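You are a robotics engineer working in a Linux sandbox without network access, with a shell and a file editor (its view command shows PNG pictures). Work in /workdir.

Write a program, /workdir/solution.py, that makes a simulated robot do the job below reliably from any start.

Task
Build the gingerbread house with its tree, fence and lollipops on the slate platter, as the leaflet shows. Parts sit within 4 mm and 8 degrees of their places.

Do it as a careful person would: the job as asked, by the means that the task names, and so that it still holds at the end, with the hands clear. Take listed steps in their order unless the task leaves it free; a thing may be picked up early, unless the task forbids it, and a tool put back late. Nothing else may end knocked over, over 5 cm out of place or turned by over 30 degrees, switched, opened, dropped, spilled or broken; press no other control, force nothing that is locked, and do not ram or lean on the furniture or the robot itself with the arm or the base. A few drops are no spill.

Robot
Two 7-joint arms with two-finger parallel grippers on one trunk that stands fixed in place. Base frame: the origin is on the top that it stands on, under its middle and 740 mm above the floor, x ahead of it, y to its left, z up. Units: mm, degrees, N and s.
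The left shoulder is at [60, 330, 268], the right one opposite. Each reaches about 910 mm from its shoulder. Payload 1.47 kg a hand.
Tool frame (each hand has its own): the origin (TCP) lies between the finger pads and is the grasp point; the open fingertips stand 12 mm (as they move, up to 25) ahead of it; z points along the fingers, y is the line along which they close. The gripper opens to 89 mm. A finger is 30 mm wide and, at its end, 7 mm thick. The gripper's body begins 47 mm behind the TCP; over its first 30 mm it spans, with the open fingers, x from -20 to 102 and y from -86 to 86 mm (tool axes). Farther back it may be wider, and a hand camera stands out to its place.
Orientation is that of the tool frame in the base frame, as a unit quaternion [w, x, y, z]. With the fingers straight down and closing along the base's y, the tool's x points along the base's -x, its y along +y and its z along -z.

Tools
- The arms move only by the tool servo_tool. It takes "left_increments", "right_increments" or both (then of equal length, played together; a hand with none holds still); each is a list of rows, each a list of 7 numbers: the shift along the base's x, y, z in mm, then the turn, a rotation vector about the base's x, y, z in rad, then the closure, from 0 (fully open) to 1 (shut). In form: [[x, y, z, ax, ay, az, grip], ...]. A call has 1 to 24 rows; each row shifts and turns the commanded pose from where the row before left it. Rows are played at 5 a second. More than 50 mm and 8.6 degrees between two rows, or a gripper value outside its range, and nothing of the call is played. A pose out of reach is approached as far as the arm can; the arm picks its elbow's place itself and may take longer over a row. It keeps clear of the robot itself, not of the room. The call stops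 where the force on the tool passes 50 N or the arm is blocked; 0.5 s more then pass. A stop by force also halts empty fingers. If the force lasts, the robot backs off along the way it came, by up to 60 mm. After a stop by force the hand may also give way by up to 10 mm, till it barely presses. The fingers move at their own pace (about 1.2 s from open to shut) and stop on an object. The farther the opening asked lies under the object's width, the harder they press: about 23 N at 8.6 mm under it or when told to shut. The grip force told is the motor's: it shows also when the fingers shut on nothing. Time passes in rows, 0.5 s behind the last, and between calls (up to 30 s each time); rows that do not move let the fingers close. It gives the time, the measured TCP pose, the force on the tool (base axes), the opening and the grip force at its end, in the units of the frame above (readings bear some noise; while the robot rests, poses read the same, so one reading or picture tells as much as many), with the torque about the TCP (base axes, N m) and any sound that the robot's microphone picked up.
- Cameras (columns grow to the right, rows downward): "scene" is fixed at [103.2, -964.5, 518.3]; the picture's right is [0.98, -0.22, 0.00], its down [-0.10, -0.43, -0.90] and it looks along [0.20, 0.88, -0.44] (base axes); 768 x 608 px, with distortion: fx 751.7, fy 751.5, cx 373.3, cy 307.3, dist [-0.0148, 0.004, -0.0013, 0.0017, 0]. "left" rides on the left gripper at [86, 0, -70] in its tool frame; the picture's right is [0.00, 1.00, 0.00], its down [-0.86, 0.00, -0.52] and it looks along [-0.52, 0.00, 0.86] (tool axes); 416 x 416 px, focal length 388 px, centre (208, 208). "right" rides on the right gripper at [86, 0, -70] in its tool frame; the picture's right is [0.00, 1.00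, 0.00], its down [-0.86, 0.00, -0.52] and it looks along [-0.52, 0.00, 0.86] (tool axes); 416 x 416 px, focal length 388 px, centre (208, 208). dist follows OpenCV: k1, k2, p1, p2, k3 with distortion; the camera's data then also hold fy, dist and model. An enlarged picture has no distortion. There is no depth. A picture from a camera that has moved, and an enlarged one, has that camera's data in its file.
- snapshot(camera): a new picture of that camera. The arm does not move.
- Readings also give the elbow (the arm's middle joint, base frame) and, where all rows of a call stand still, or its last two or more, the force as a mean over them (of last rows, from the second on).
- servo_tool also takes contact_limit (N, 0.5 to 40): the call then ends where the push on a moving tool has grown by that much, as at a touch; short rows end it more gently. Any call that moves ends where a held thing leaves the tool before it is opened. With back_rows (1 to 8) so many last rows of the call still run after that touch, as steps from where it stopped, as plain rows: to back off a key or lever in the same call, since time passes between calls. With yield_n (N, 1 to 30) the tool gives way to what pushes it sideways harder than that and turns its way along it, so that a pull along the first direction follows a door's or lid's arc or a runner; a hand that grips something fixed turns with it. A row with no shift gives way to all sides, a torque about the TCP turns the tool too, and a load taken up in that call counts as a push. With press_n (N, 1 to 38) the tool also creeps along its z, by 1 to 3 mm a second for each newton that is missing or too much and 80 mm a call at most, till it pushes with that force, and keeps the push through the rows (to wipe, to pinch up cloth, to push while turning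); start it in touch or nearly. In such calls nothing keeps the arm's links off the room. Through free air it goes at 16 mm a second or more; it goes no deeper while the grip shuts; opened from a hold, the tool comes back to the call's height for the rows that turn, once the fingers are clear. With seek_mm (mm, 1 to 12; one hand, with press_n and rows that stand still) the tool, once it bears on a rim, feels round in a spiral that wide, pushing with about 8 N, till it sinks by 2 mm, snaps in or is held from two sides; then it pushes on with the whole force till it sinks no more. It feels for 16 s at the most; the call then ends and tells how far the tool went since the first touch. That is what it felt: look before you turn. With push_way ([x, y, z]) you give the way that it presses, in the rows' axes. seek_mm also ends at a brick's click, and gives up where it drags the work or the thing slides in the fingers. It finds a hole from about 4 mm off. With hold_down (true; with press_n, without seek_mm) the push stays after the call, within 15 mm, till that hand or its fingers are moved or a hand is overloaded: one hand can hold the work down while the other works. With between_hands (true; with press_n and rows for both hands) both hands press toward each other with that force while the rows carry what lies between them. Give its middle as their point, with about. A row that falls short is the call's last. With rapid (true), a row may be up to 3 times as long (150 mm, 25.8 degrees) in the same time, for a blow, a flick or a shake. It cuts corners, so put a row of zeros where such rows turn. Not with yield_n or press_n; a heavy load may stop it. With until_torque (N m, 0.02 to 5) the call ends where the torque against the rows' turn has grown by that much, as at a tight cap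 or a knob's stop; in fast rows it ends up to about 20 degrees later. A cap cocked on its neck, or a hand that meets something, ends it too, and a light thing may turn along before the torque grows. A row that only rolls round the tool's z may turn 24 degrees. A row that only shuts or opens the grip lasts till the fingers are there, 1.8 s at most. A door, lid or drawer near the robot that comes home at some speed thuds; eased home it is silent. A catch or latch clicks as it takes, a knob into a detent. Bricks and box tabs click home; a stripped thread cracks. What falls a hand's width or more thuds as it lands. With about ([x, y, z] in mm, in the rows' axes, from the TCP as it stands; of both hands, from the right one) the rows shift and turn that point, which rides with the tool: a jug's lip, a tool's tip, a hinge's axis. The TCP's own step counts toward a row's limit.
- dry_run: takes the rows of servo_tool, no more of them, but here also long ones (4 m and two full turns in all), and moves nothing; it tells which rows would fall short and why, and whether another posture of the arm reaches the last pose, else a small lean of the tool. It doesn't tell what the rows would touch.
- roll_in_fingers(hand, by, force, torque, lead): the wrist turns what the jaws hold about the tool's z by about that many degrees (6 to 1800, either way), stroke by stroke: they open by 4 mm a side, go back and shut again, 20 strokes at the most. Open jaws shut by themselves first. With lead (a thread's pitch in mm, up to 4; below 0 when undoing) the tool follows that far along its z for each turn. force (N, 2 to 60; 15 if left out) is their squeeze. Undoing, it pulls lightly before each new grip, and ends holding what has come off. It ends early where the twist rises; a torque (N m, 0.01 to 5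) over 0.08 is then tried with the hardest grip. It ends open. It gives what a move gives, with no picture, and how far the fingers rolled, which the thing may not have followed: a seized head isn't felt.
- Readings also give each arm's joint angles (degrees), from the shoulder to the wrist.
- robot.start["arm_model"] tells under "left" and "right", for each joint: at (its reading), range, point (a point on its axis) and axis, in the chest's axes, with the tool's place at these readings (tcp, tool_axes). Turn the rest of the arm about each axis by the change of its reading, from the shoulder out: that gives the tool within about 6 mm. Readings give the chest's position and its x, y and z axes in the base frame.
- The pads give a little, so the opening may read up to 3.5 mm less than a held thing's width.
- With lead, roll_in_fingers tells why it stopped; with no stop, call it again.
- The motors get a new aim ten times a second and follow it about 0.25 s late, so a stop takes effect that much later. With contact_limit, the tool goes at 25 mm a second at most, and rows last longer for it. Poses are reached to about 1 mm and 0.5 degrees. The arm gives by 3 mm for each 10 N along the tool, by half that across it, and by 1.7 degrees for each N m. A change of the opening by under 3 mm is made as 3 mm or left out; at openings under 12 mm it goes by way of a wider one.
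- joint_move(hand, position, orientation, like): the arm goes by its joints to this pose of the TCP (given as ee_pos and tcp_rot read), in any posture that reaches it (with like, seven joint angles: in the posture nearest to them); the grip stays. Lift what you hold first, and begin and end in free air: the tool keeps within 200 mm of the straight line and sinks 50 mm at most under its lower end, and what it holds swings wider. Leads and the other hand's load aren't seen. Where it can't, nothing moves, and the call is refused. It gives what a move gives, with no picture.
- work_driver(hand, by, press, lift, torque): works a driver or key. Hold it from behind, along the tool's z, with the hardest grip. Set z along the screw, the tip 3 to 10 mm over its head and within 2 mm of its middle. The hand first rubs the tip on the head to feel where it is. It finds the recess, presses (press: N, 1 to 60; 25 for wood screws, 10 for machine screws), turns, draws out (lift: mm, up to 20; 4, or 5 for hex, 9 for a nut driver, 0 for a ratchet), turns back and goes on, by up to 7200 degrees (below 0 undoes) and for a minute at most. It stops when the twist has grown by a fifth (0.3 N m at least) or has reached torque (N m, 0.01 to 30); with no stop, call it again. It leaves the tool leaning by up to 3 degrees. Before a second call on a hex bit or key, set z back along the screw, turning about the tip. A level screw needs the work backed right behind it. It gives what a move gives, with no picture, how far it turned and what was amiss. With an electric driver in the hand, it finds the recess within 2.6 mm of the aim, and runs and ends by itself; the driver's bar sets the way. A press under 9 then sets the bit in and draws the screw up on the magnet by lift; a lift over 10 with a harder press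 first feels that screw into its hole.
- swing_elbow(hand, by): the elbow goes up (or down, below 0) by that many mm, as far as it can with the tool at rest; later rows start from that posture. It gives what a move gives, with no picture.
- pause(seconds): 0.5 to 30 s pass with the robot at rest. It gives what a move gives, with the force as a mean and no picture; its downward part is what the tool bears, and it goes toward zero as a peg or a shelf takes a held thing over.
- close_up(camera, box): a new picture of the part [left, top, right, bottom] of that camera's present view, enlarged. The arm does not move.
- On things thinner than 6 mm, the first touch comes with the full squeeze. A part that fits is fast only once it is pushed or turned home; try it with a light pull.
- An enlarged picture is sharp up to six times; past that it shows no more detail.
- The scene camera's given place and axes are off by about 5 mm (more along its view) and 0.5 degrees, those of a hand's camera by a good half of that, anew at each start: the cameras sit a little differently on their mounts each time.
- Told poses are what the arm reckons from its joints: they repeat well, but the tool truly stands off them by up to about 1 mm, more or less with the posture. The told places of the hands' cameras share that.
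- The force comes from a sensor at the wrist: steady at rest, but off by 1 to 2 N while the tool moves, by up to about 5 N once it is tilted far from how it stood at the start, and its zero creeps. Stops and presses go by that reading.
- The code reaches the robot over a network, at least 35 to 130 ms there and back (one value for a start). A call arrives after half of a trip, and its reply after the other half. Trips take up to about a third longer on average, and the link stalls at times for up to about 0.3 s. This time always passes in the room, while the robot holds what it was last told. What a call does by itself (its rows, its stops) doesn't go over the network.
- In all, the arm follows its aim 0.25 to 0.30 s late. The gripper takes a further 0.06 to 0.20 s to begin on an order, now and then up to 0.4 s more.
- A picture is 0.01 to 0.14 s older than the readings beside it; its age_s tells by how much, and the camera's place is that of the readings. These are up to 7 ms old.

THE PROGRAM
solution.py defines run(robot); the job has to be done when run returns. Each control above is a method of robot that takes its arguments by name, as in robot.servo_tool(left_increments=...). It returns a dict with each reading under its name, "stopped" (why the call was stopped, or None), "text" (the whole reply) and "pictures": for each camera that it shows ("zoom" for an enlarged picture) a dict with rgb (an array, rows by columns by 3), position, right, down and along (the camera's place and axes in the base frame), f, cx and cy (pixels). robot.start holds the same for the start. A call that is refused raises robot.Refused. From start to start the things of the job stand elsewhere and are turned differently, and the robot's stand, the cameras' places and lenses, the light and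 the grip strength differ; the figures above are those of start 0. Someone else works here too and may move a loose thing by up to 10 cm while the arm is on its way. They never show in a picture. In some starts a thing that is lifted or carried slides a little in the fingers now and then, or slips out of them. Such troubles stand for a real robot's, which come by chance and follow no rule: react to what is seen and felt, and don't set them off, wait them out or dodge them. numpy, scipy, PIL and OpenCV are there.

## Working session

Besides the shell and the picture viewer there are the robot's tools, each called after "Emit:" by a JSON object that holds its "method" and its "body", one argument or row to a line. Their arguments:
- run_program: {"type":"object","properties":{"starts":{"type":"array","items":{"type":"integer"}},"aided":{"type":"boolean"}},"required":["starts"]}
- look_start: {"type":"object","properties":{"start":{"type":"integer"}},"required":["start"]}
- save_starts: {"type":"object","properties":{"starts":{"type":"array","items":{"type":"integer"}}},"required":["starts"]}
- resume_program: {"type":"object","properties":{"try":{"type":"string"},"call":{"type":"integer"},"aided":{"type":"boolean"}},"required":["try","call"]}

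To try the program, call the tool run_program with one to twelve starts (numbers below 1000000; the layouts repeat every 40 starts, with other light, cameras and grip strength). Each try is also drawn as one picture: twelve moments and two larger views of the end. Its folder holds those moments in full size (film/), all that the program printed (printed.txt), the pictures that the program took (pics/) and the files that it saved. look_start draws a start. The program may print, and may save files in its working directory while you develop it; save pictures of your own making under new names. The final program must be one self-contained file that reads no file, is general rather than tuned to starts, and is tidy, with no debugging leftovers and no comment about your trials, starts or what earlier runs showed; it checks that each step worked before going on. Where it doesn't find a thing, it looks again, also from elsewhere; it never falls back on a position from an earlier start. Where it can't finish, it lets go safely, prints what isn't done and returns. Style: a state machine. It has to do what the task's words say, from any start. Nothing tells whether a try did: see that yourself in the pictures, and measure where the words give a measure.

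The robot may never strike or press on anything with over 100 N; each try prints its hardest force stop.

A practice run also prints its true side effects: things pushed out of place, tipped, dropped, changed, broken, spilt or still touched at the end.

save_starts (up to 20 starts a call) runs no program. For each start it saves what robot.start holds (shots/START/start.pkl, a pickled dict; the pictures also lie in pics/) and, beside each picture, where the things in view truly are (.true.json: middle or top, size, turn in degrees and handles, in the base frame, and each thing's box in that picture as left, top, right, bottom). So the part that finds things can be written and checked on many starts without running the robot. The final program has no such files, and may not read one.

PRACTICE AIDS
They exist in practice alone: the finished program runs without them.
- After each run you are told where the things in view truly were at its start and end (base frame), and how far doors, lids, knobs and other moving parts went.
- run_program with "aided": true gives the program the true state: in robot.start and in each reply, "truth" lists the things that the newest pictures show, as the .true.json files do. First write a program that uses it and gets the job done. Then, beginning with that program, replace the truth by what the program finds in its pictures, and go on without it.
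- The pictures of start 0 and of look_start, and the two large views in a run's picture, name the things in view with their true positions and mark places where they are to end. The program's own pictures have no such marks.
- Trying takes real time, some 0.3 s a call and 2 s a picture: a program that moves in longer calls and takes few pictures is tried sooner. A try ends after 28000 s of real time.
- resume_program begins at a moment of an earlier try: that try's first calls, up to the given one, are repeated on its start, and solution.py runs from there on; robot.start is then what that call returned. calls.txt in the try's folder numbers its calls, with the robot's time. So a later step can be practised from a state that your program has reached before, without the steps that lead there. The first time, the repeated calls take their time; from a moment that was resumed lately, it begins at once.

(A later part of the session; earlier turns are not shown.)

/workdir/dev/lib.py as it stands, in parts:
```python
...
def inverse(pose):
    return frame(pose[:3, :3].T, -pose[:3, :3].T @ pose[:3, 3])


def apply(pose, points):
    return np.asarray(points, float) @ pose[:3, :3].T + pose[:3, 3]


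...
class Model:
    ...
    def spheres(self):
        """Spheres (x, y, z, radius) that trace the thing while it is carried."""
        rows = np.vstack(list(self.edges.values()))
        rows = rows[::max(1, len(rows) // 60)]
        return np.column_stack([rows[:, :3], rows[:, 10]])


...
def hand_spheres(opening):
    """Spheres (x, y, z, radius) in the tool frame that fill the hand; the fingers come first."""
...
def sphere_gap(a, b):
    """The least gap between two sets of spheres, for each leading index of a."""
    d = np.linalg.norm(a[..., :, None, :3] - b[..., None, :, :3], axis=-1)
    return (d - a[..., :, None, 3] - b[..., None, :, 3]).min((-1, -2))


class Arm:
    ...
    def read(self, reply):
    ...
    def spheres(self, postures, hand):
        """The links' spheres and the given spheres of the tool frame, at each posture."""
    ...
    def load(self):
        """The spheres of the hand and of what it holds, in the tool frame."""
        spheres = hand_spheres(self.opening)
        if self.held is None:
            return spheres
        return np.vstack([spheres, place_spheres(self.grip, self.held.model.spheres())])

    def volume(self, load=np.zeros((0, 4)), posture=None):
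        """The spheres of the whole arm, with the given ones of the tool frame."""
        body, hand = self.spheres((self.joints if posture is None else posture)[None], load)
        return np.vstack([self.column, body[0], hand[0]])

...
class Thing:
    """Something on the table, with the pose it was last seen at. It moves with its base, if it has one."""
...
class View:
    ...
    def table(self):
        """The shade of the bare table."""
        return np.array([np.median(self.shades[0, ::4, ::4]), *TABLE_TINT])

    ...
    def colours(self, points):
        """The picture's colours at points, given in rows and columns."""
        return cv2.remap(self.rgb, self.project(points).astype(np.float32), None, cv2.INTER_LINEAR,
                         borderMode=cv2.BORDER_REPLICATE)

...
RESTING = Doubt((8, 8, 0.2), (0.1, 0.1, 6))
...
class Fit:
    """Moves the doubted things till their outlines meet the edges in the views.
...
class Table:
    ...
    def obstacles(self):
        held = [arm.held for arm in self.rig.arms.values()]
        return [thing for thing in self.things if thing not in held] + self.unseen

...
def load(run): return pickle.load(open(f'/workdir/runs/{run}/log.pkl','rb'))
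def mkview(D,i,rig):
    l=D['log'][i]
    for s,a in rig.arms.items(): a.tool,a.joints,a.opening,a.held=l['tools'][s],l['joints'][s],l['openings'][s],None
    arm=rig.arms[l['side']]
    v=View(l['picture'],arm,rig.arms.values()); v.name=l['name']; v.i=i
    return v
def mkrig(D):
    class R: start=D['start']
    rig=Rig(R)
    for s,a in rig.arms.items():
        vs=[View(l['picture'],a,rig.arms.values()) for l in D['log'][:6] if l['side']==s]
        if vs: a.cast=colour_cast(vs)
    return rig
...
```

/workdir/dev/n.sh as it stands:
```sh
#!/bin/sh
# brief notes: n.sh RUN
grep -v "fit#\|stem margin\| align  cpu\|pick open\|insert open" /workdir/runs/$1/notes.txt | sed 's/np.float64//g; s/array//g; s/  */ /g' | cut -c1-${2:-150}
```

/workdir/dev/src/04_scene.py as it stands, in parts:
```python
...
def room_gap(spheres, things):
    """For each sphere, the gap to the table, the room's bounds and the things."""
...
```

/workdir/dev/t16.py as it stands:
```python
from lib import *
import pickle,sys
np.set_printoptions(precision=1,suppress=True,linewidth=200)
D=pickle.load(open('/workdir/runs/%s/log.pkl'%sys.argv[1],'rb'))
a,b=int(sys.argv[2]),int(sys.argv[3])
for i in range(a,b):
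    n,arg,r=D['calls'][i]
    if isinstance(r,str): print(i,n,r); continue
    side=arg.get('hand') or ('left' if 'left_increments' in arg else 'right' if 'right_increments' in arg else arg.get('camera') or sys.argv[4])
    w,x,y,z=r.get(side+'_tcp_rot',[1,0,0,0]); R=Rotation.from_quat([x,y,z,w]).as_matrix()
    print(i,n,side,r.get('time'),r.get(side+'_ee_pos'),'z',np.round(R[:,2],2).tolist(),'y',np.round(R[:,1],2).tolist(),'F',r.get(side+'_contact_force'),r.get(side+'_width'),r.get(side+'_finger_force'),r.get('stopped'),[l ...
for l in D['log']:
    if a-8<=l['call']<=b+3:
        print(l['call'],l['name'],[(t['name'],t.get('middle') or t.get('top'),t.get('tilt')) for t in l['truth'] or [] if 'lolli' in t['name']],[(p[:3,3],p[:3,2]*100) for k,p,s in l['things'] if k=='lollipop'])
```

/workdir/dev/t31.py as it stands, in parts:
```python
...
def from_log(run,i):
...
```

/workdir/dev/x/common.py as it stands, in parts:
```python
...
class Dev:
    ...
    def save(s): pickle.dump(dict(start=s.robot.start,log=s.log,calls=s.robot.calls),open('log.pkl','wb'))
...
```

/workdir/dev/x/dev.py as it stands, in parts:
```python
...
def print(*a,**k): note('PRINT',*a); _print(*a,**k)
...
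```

View /workdir/dev/m1.png

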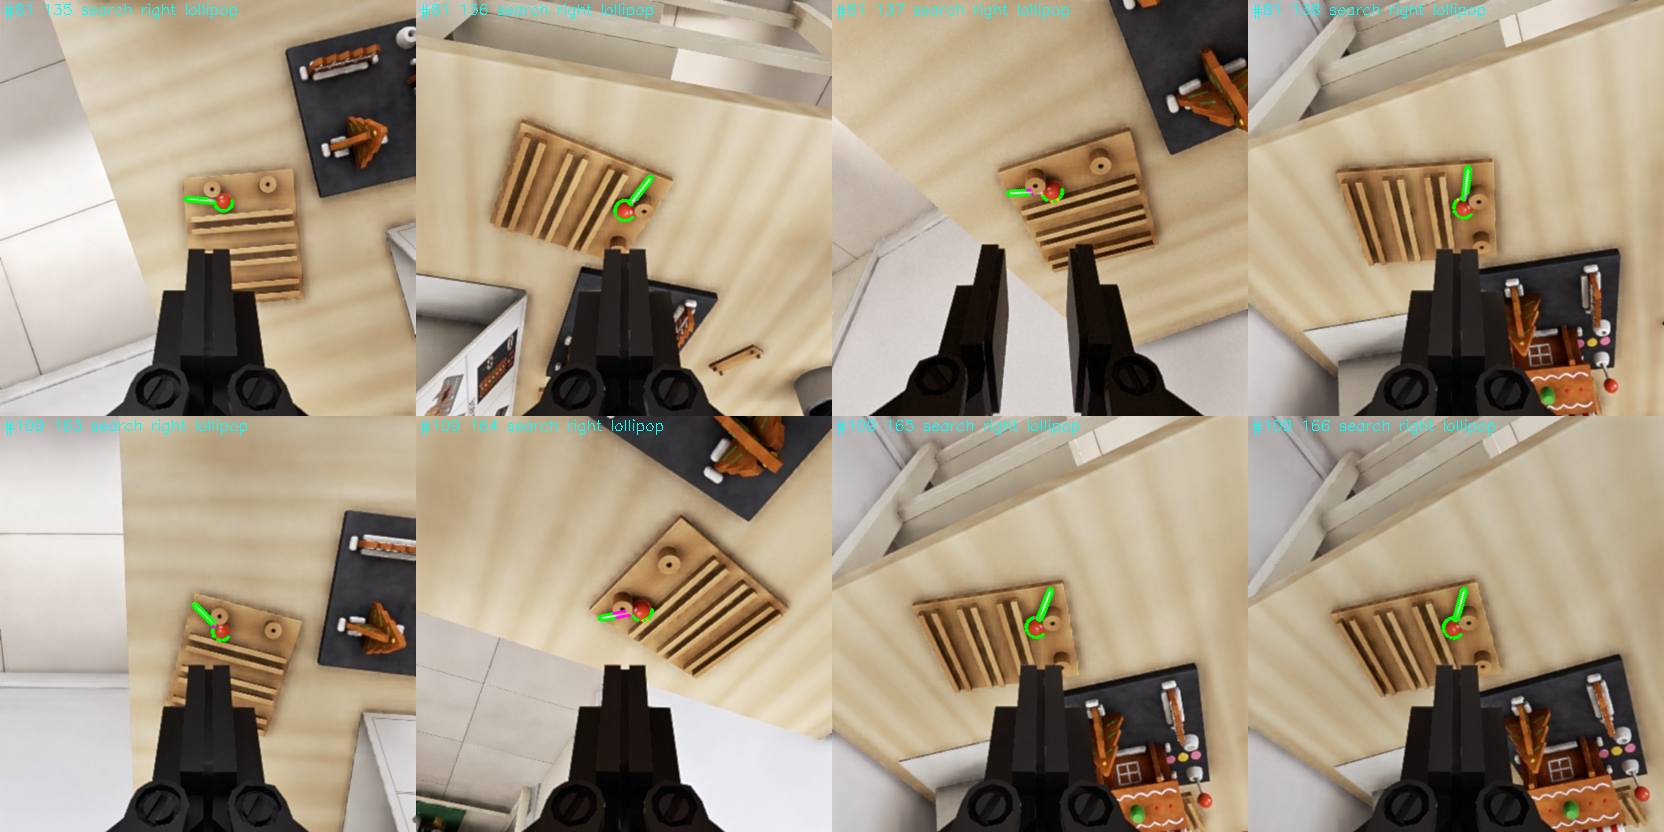

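```bash
cd /workdir/dev; cat x/viz.py | head -50; cat > t42.py <<'E'
from lib import *
np.set_printoptions(precision=1,suppress=True,linewidth=200)
D=load('039_start19'); rig=mkrig(D); ims=[]
l=D['log'][134]; rack=[p for k,p,s in l['things'] if k=='garden rack'][0]; lol=[p for k,p,s in l['things'] if k=='lollipop' and not s][0]
print(inverse(rack)@lol)
vs=[mkview(D,i,rig) for i in range(127,135)]
T=Thing('garden rack',rack); Fit(vs,{T:RESTING},[T]); rack=T.pose
g=np.mgrid[-80:-10:0.25,-70:70:0.25]
for z in (23,):
  for v in vs:
    P=apply(rack,np.dstack([g[0],g[1],np.full(g[0].shape,z)]).reshape(-1,3))
    im=v.colours(P.reshape(*g[0].shape,3)).astype(np.uint8).copy()
    for y in (-30,30): cv2.circle(im,(int((y+70)*4),int((-57+80)*4)),40,(0,255,0),1)
    ims.append(im)
from PIL import Image
Image.fromarray(np.vstack([np.hstack(ims[i:i+2]) for i in range(0,8,2)])).save('m1.png')
E
python3 t42.py
```

```text
import pickle,time,glob,sys
np.set_printoptions(precision=2,suppress=True,linewidth=170)
def load(run): return pickle.load(open(f'/workdir/runs/{run}/log.pkl','rb'))
def mkview(D,i,rig):
    l=D['log'][i]
    for s,a in rig.arms.items(): a.tool,a.joints,a.opening,a.held=l['tools'][s],l['joints'][s],l['openings'][s],None
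    arm=rig.arms[l['side']]
    v=View(l['picture'],arm,rig.arms.values()); v.name=l['name']; v.i=i
    return v
def mkrig(D):
    class R: start=D['start']
    rig=Rig(R)
    for s,a in rig.arms.items():
        vs=[View(l['picture'],a,rig.arms.values()) for l in D['log'][:6] if l['side']==s]
        if vs: a.cast=colour_cast(vs)
    return rig
def draw(view,show,things,scale=2,label=''):
    im=cv2.resize(np.clip(view.rgb,0,255).astype(np.uint8)[:,:,::-1],None,fx=scale,fy=scale,interpolation=cv2.INTER_CUBIC)
    for t in show:
        for c in t.model.edges:
            p,n=open_outline(view,t,c,things)
            if not len(p): continue
            o,s,px=edge_offsets(view,c,p,n,1.5)
            for q,oo,ss in zip(view.project(p),o,s):
                col=(0,255,0) if ss>0.2 and abs(oo)<0.5+0.6*px else (0,200,255) if ss>0.2 else (255,0,255)
                cv2.circle(im,tuple(np.round(((q+0.5)*scale-0.5)*16).astype(int)),16,col,-1,cv2.LINE_AA,4)
    cv2.putText(im,label,(3,14),0,0.5,(255,255,0),1)
    return im
def sheet(ims,c,f='/workdir/dev/m1.png'):
    ims=list(ims)
    while len(ims)%c: ims.append(np.zeros_like(ims[0]))
    cv2.imwrite(f,np.vstack([np.hstack(ims[i:i+c]) for i in range(0,len(ims),c)]))
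def err(a,b):
    d=inverse(a)@b
    return np.concatenate([d[:3,3],np.degrees(Rotation.from_matrix(d[:3,:3]).as_rotvec())])
[[  0.   -1.    0.1 -38.3]
 [  0.1   0.1   1.  -16.3]
 [ -1.    0.    0.1  16.7]
 [  0.    0.    0.    1. ]]
```

View /workdir/dev/m1.png

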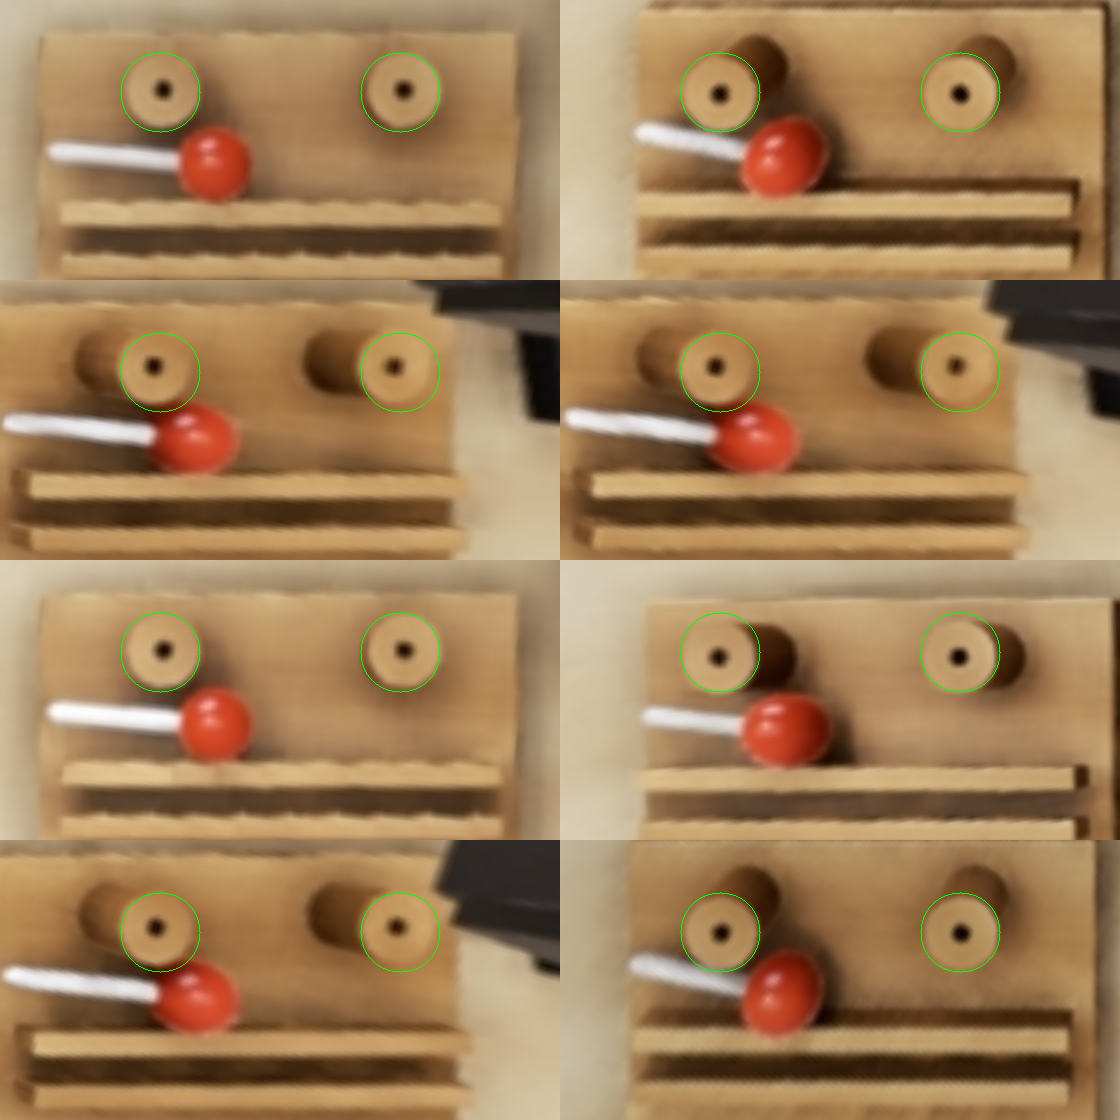

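```bash
cd /workdir/dev; sh n.sh 039_start19 170 | sed -n 10,22p; python3 t16.py 039_start19 226 234 left | grep -v "^[0-9]* [ais][lnep]" | cut -c1-200;  python3 t16.py 039_start19 262 269 left | grep -v "^[0-9]* [ais][lnep][ispa]" | cut -c1-200; grep -c "HIGH CARRY" ../runs/03[6-9]*/notes.txt
```

```text
 151 279 check misfit 1.1 0.7 cpu 0
 151 279 == door gable left cost 0.3 width 6 
 162 300 low carry n 20 fall mean 52 max 91 astray 12
 185 332 check misfit 1.3 0.9 cpu 0
 185 332 == left roof right cost 2.3 width 16 
 198 360 low carry n 26 fall mean 43 max 89 astray 26
 219 383 check misfit 0.8 0.3 cpu 0
 219 383 == right roof left cost 5.2 width 16 
 232 410 REFUSED joint_move it found no way there; nothing moved
 233 414 STOPPED joint_move stopped (left hand): the held thing left the tool; the commanded pose is now the measured one
 233 414 PRINT right roof: the part has left the fingers
 254 462 fallen#31 roof (([ 179.6, -292.3, 10.6]), ([-0., 0., 1.]), ([ 0.9, -0.4, 0. ])) cpu 3
 254 462 search cpu 18
231 joint_move it found no way there; nothing moved
232 joint_move left 414.2 [182.4, -269.1, 61.8] z [-0.35, -0.12, -0.93] y [0.52, -0.85, -0.09] F [-0.2, 0.5, -7.1] 14.0 0.1 stopped (left hand): the held thing left the tool; the commanded pose is now
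219 check left roof [] [(array([ 184.9, -190.1,    9.5]), array([ 49.6, -85.1,  17.3])), (array([ 388. , -304.6,   10.1]), array([37.5, 92.6,  4.2]))]
262 servo_tool left 481.7 [193.2, -264.8, 87.5] z [-0.16, -0.33, -0.93] y [0.9, -0.43, 0.0] F [-0.4, 0.5, 0.4] 32.0 0.0 None []
263 servo_tool left 485.1 [184.5, -282.9, 37.7] z [-0.16, -0.34, -0.93] y [0.91, -0.42, -0.0] F [0.2, -0.2, 0.7] 32.0 0.0 None []
264 servo_tool left 486.3 [184.5, -282.9, 37.6] z [-0.16, -0.34, -0.93] y [0.91, -0.42, -0.0] F [0.1, -0.1, 0.6] 15.5 3.3 None []
265 servo_tool left 487.6 [184.2, -282.4, 67.2] z [-0.16, -0.34, -0.93] y [0.91, -0.42, -0.0] F [0.0, -0.3, 0.3] 15.5 3.8 None []
266 joint_move it found no way there; nothing moved
267 joint_move left 492.4 [203.5, -295.9, 123.7] z [-0.12, -0.29, -0.95] y [0.74, -0.67, 0.11] F [1.3, -1.7, 5.8] 14.0 0.0 stopped (left hand): the held thing left the tool; the commanded pose is now 
268 servo_tool left 493.7 [200.8, -291.5, 115.6] z [-0.12, -0.27, -0.95] y [0.74, -0.67, 0.09] F [-0.1, -0.2, 0.7] 22.0 0.0 None []
../runs/036_start16/notes.txt:0
../runs/036_start2/notes.txt:0
../runs/036_start22/notes.txt:0
../runs/036_start29/notes.txt:0
../runs/037_start0/notes.txt:0
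../runs/037_start1/notes.txt:0
../runs/037_start4/notes.txt:0
../runs/038_start0/notes.txt:0
../runs/039_start10/notes.txt:0
../runs/039_start19/notes.txt:0
../runs/039_start2/notes.txt:0
../runs/039_start3/notes.txt:0
../runs/039_start6/notes.txt:0
../runs/039_start8/notes.txt:0
```

```bash
cd /workdir/dev; python3 - <<'E'
from lib import *
np.set_printoptions(precision=1,suppress=True,linewidth=200)
D=load('039_start19')
for i in list(range(227,235))+list(range(264,269)):
    n,a,r=D['calls'][i]
    if n=='joint_move': print(i,n,a['hand'],np.array(a['position']),np.array(a['like']))
    elif n=='dry_run': print(i,n,r['text'][:300] if not isinstance(r,str) else r)
    else: print(i,n)
    if not isinstance(r,str) and 'time' in r: print('      ',r['time'],r['left_ee_pos'],r['left_joint angles'],'R',r['right_ee_pos'],r['right_joint angles'], [l for l in r['text'].split('\n') if 'hear' in l or 'sound' in l])
print(D['calls'][232][2]['text'])
E
```

```text
227 servo_tool
       404.2 [203.0, -284.4, 87.5] [68.2, 36.6, 3.4, 92.2, 25.9, 48.8, 87.9] R [300.7, -519.8, 399.9] [-38.0, -30.9, -0.1, 117.0, -0.2, 94.0, -28.1] []
228 servo_tool
       407.6 [185.8, -296.2, 35.2] [69.5, 42.9, 4.6, 91.1, 26.7, 43.2, 87.5] R [300.7, -519.8, 399.9] [-38.0, -31.0, -0.1, 117.0, -0.2, 94.0, -28.1] []
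229 servo_tool
       408.9 [185.8, -296.1, 35.0] [69.5, 42.9, 4.6, 91.1, 26.7, 43.1, 87.4] R [300.7, -519.8, 399.9] [-38.0, -30.9, -0.1, 117.0, -0.2, 94.0, -28.1] []
230 servo_tool
       410.3 [185.9, -296.1, 75.9] [69.7, 38.7, 4.0, 90.9, 25.5, 47.2, 89.6] R [300.7, -519.8, 399.9] [-38.0, -30.9, -0.1, 117.0, -0.2, 94.0, -28.1] []
231 joint_move left [ 504.4 -157.5  412.5] [  52.8   13.3   -0.1   83.4  -22.1   53.7 -105. ]
232 joint_move left [ 234.  -100.8  302.5] [60.6  8.5  0.7 93.5 12.5 92.  84.1]
       414.2 [182.4, -269.1, 61.8] [68.3, 38.7, 4.7, 92.2, 23.8, 51.5, 89.1] R [301.2, -519.4, 399.5] [-38.0, -30.9, 0.0, 117.1, -0.2, 94.0, -28.1] []
233 servo_tool
       416.2 [192.3, -274.6, 82.1] [67.7, 36.9, 4.5, 92.0, 24.0, 51.6, 89.1] R [300.9, -519.2, 399.9] [-38.0, -31.0, 0.0, 117.1, -0.1, 93.9, -28.0] []
234 servo_tool
       418.0 [213.8, -272.0, 168.0] [65.6, 30.2, 4.0, 88.4, 22.4, 60.3, 90.1] R [300.9, -519.2, 399.9] [-38.0, -31.0, 0.0, 117.1, -0.1, 93.9, -28.0] []
264 servo_tool
       486.3 [184.5, -282.9, 37.6] [80.2, 35.9, -3.7, 105.3, 37.5, 25.9, 110.4] R [299.4, -519.9, 400.1] [-38.3, -31.0, -0.1, 117.1, -0.1, 94.1, -28.4] []
265 servo_tool
       487.6 [184.2, -282.4, 67.2] [81.2, 32.3, -5.4, 105.8, 35.3, 28.8, 112.9] R [299.5, -519.9, 400.1] [-38.3, -31.0, -0.1, 117.1, -0.1, 94.1, -28.4] []
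266 joint_move left [ 485.5 -181.   388. ] [ 59.   18.2  -3.   78.5 -23.7  59.5 -74.9]
267 joint_move left [ 298.3 -261.2  340.9] [63.3 11.7  0.8 94.1 18.9 49.4 22.4]
       492.4 [203.5, -295.9, 123.7] [80.5, 30.2, -7.0, 98.3, 23.3, 39.2, 105.0] R [299.5, -519.9, 400.1] [-38.3, -31.0, -0.1, 117.1, -0.1, 94.1, -28.4] []
268 servo_tool
       493.7 [200.8, -291.5, 115.6] [80.7, 30.7, -7.1, 98.5, 23.1, 39.7, 105.8] R [299.4, -519.9, 400.1] [-38.3, -31.0, -0.1, 117.1, -0.1, 94.1, -28.4] []
time: 414.2
left_ee_pos: [182.4, -269.1, 61.8]
left_tcp_rot: [0.007, 0.943, 0.275, -0.185]
left_contact_force: [-0.2, 0.5, -7.1]
left_ft_torque: [-0.01, 0.22, -0.02]
left_width: 14.0
left_finger_force: 0.1
left_joint angles: [68.3, 38.7, 4.7, 92.2, 23.8, 51.5, 89.1]
left_elbow: [138.9, 121.0, 463.9]
right_ee_pos: [301.2, -519.4, 399.5]
right_tcp_rot: [0.001, 0.996, -0.087, -0.002]
right_contact_force: [0.1, 0.2, 0.0]
right_ft_torque: [-0.02, 0.01, 0.0]
right_width: 23.8
right_finger_force: 0.1
right_joint angles: [-38.0, -30.9, 0.0, 117.1, -0.2, 94.0, -28.1]
right_elbow: [-23.1, -265.0, 546.0]
chest position: [0.1, 0.0, 268.1]
chest axes: [[1.0, 0.0003, -0.0002], [-0.0003, 1.0, 0.0002], [0.0002, -0.0002, 1.0]]
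stopped (left hand): the held thing left the tool; the commanded pose is now the measured one
```

```bash
cd /workdir/dev; cat > t43.py <<'E'
from t31 import *
np.set_printoptions(precision=0,suppress=True,linewidth=200)
D=load('039_start19')
i0=max(i for i,l in enumerate(D['log']) if l['call']<231)
B,D=from_log('039_start19',i0); rig=B.rig; a=rig.arms['left']; b=rig.arms['right']; things=B.table.obstacles()
for c0,cs in((230,(231,232)),(265,(266,267))):
  for c in cs:
    a.read(D['calls'][c0][2]); b.read(D['calls'][c0][2])
    qs=np.linspace(a.joints,D['calls'][c][1]['like'],14); body,hand=a.spheres(qs,hand_spheres(15)); others=b.volume(hand_spheres(20))
    tr=[t for t in things if t.kind=='trunk']
    print(c,'hand-other',sphere_gap(hand,others),'\n    body-other',sphere_gap(body,others),'\n    body-trunk',room_gap(body[:,2:],tr).min(1),'\n    hand-trunk',room_gap(hand,tr).min(1))
E
python3 t43.py; grep -c REFUSED ../runs/03[6-9]*/notes.txt
```

```text
231 hand-other [ 47.  48.  60.  80. 107. 134. 148. 156. 151. 157. 175. 202. 236. 276.] 
    body-other [ 62.  81. 102. 124. 146. 169. 192. 213. 220. 229. 239. 250. 262. 274.] 
    body-trunk [ 52.  40.  44.  48.  37.  45.  53.  60.  68.  76.  84.  92.  99. 107.] 
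    hand-trunk [ 49.  70.  92. 116. 140. 164. 189. 215. 241. 238. 225. 209. 188. 169.]
232 hand-other [ 47.  40.  37.  38.  42.  50.  61.  75.  90. 107. 125. 140. 156. 173.] 
    body-other [ 62.  77.  93. 111. 129. 148. 167. 175. 176. 179. 183. 189. 195. 203.] 
    body-trunk [52. 54. 55. 39. 36. 44. 50. 56. 57. 59. 62. 66. 71. 77.] 
    hand-trunk [ 49.  67.  86. 104. 122. 140. 158. 165. 160. 156. 152. 150. 148. 144.]
266 hand-other [ 52.  43.  40.  46.  61.  84. 113. 135. 149. 141. 144. 158. 181. 214.] 
    body-other [ 57.  66.  78.  94. 112. 132. 153. 175. 191. 198. 208. 218. 230. 244.] 
    body-trunk [49. 51. 62. 53. 62. 38. 43. 45. 53. 61. 67. 73. 79. 85.] 
    hand-trunk [ 40.  61.  82. 104. 128. 149. 172. 196. 221. 237. 241. 231. 212. 186.]
267 hand-other [ 52.  43.  36.  33.  35.  42.  52.  65.  81.  98. 115. 124. 135. 149.] 
    body-other [ 57.  65.  76.  88. 103. 119. 135. 152. 161. 162. 165. 169. 175. 181.] 
    body-trunk [49. 46. 53. 59. 39. 46. 54. 60. 46. 43. 47. 52. 57. 63.] 
    hand-trunk [ 40.  60.  80. 101. 122. 143. 164. 186. 200. 202. 203. 204. 205. 205.]
../runs/036_start16/notes.txt:2
../runs/036_start2/notes.txt:0
../runs/036_start22/notes.txt:3
../runs/036_start29/notes.txt:2
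../runs/037_start0/notes.txt:0
../runs/037_start1/notes.txt:1
../runs/037_start4/notes.txt:0
../runs/038_start0/notes.txt:0
../runs/039_start10/notes.txt:0
../runs/039_start19/notes.txt:2
../runs/039_start2/notes.txt:0
../runs/039_start3/notes.txt:0
../runs/039_start6/notes.txt:0
../runs/039_start8/notes.txt:0
```

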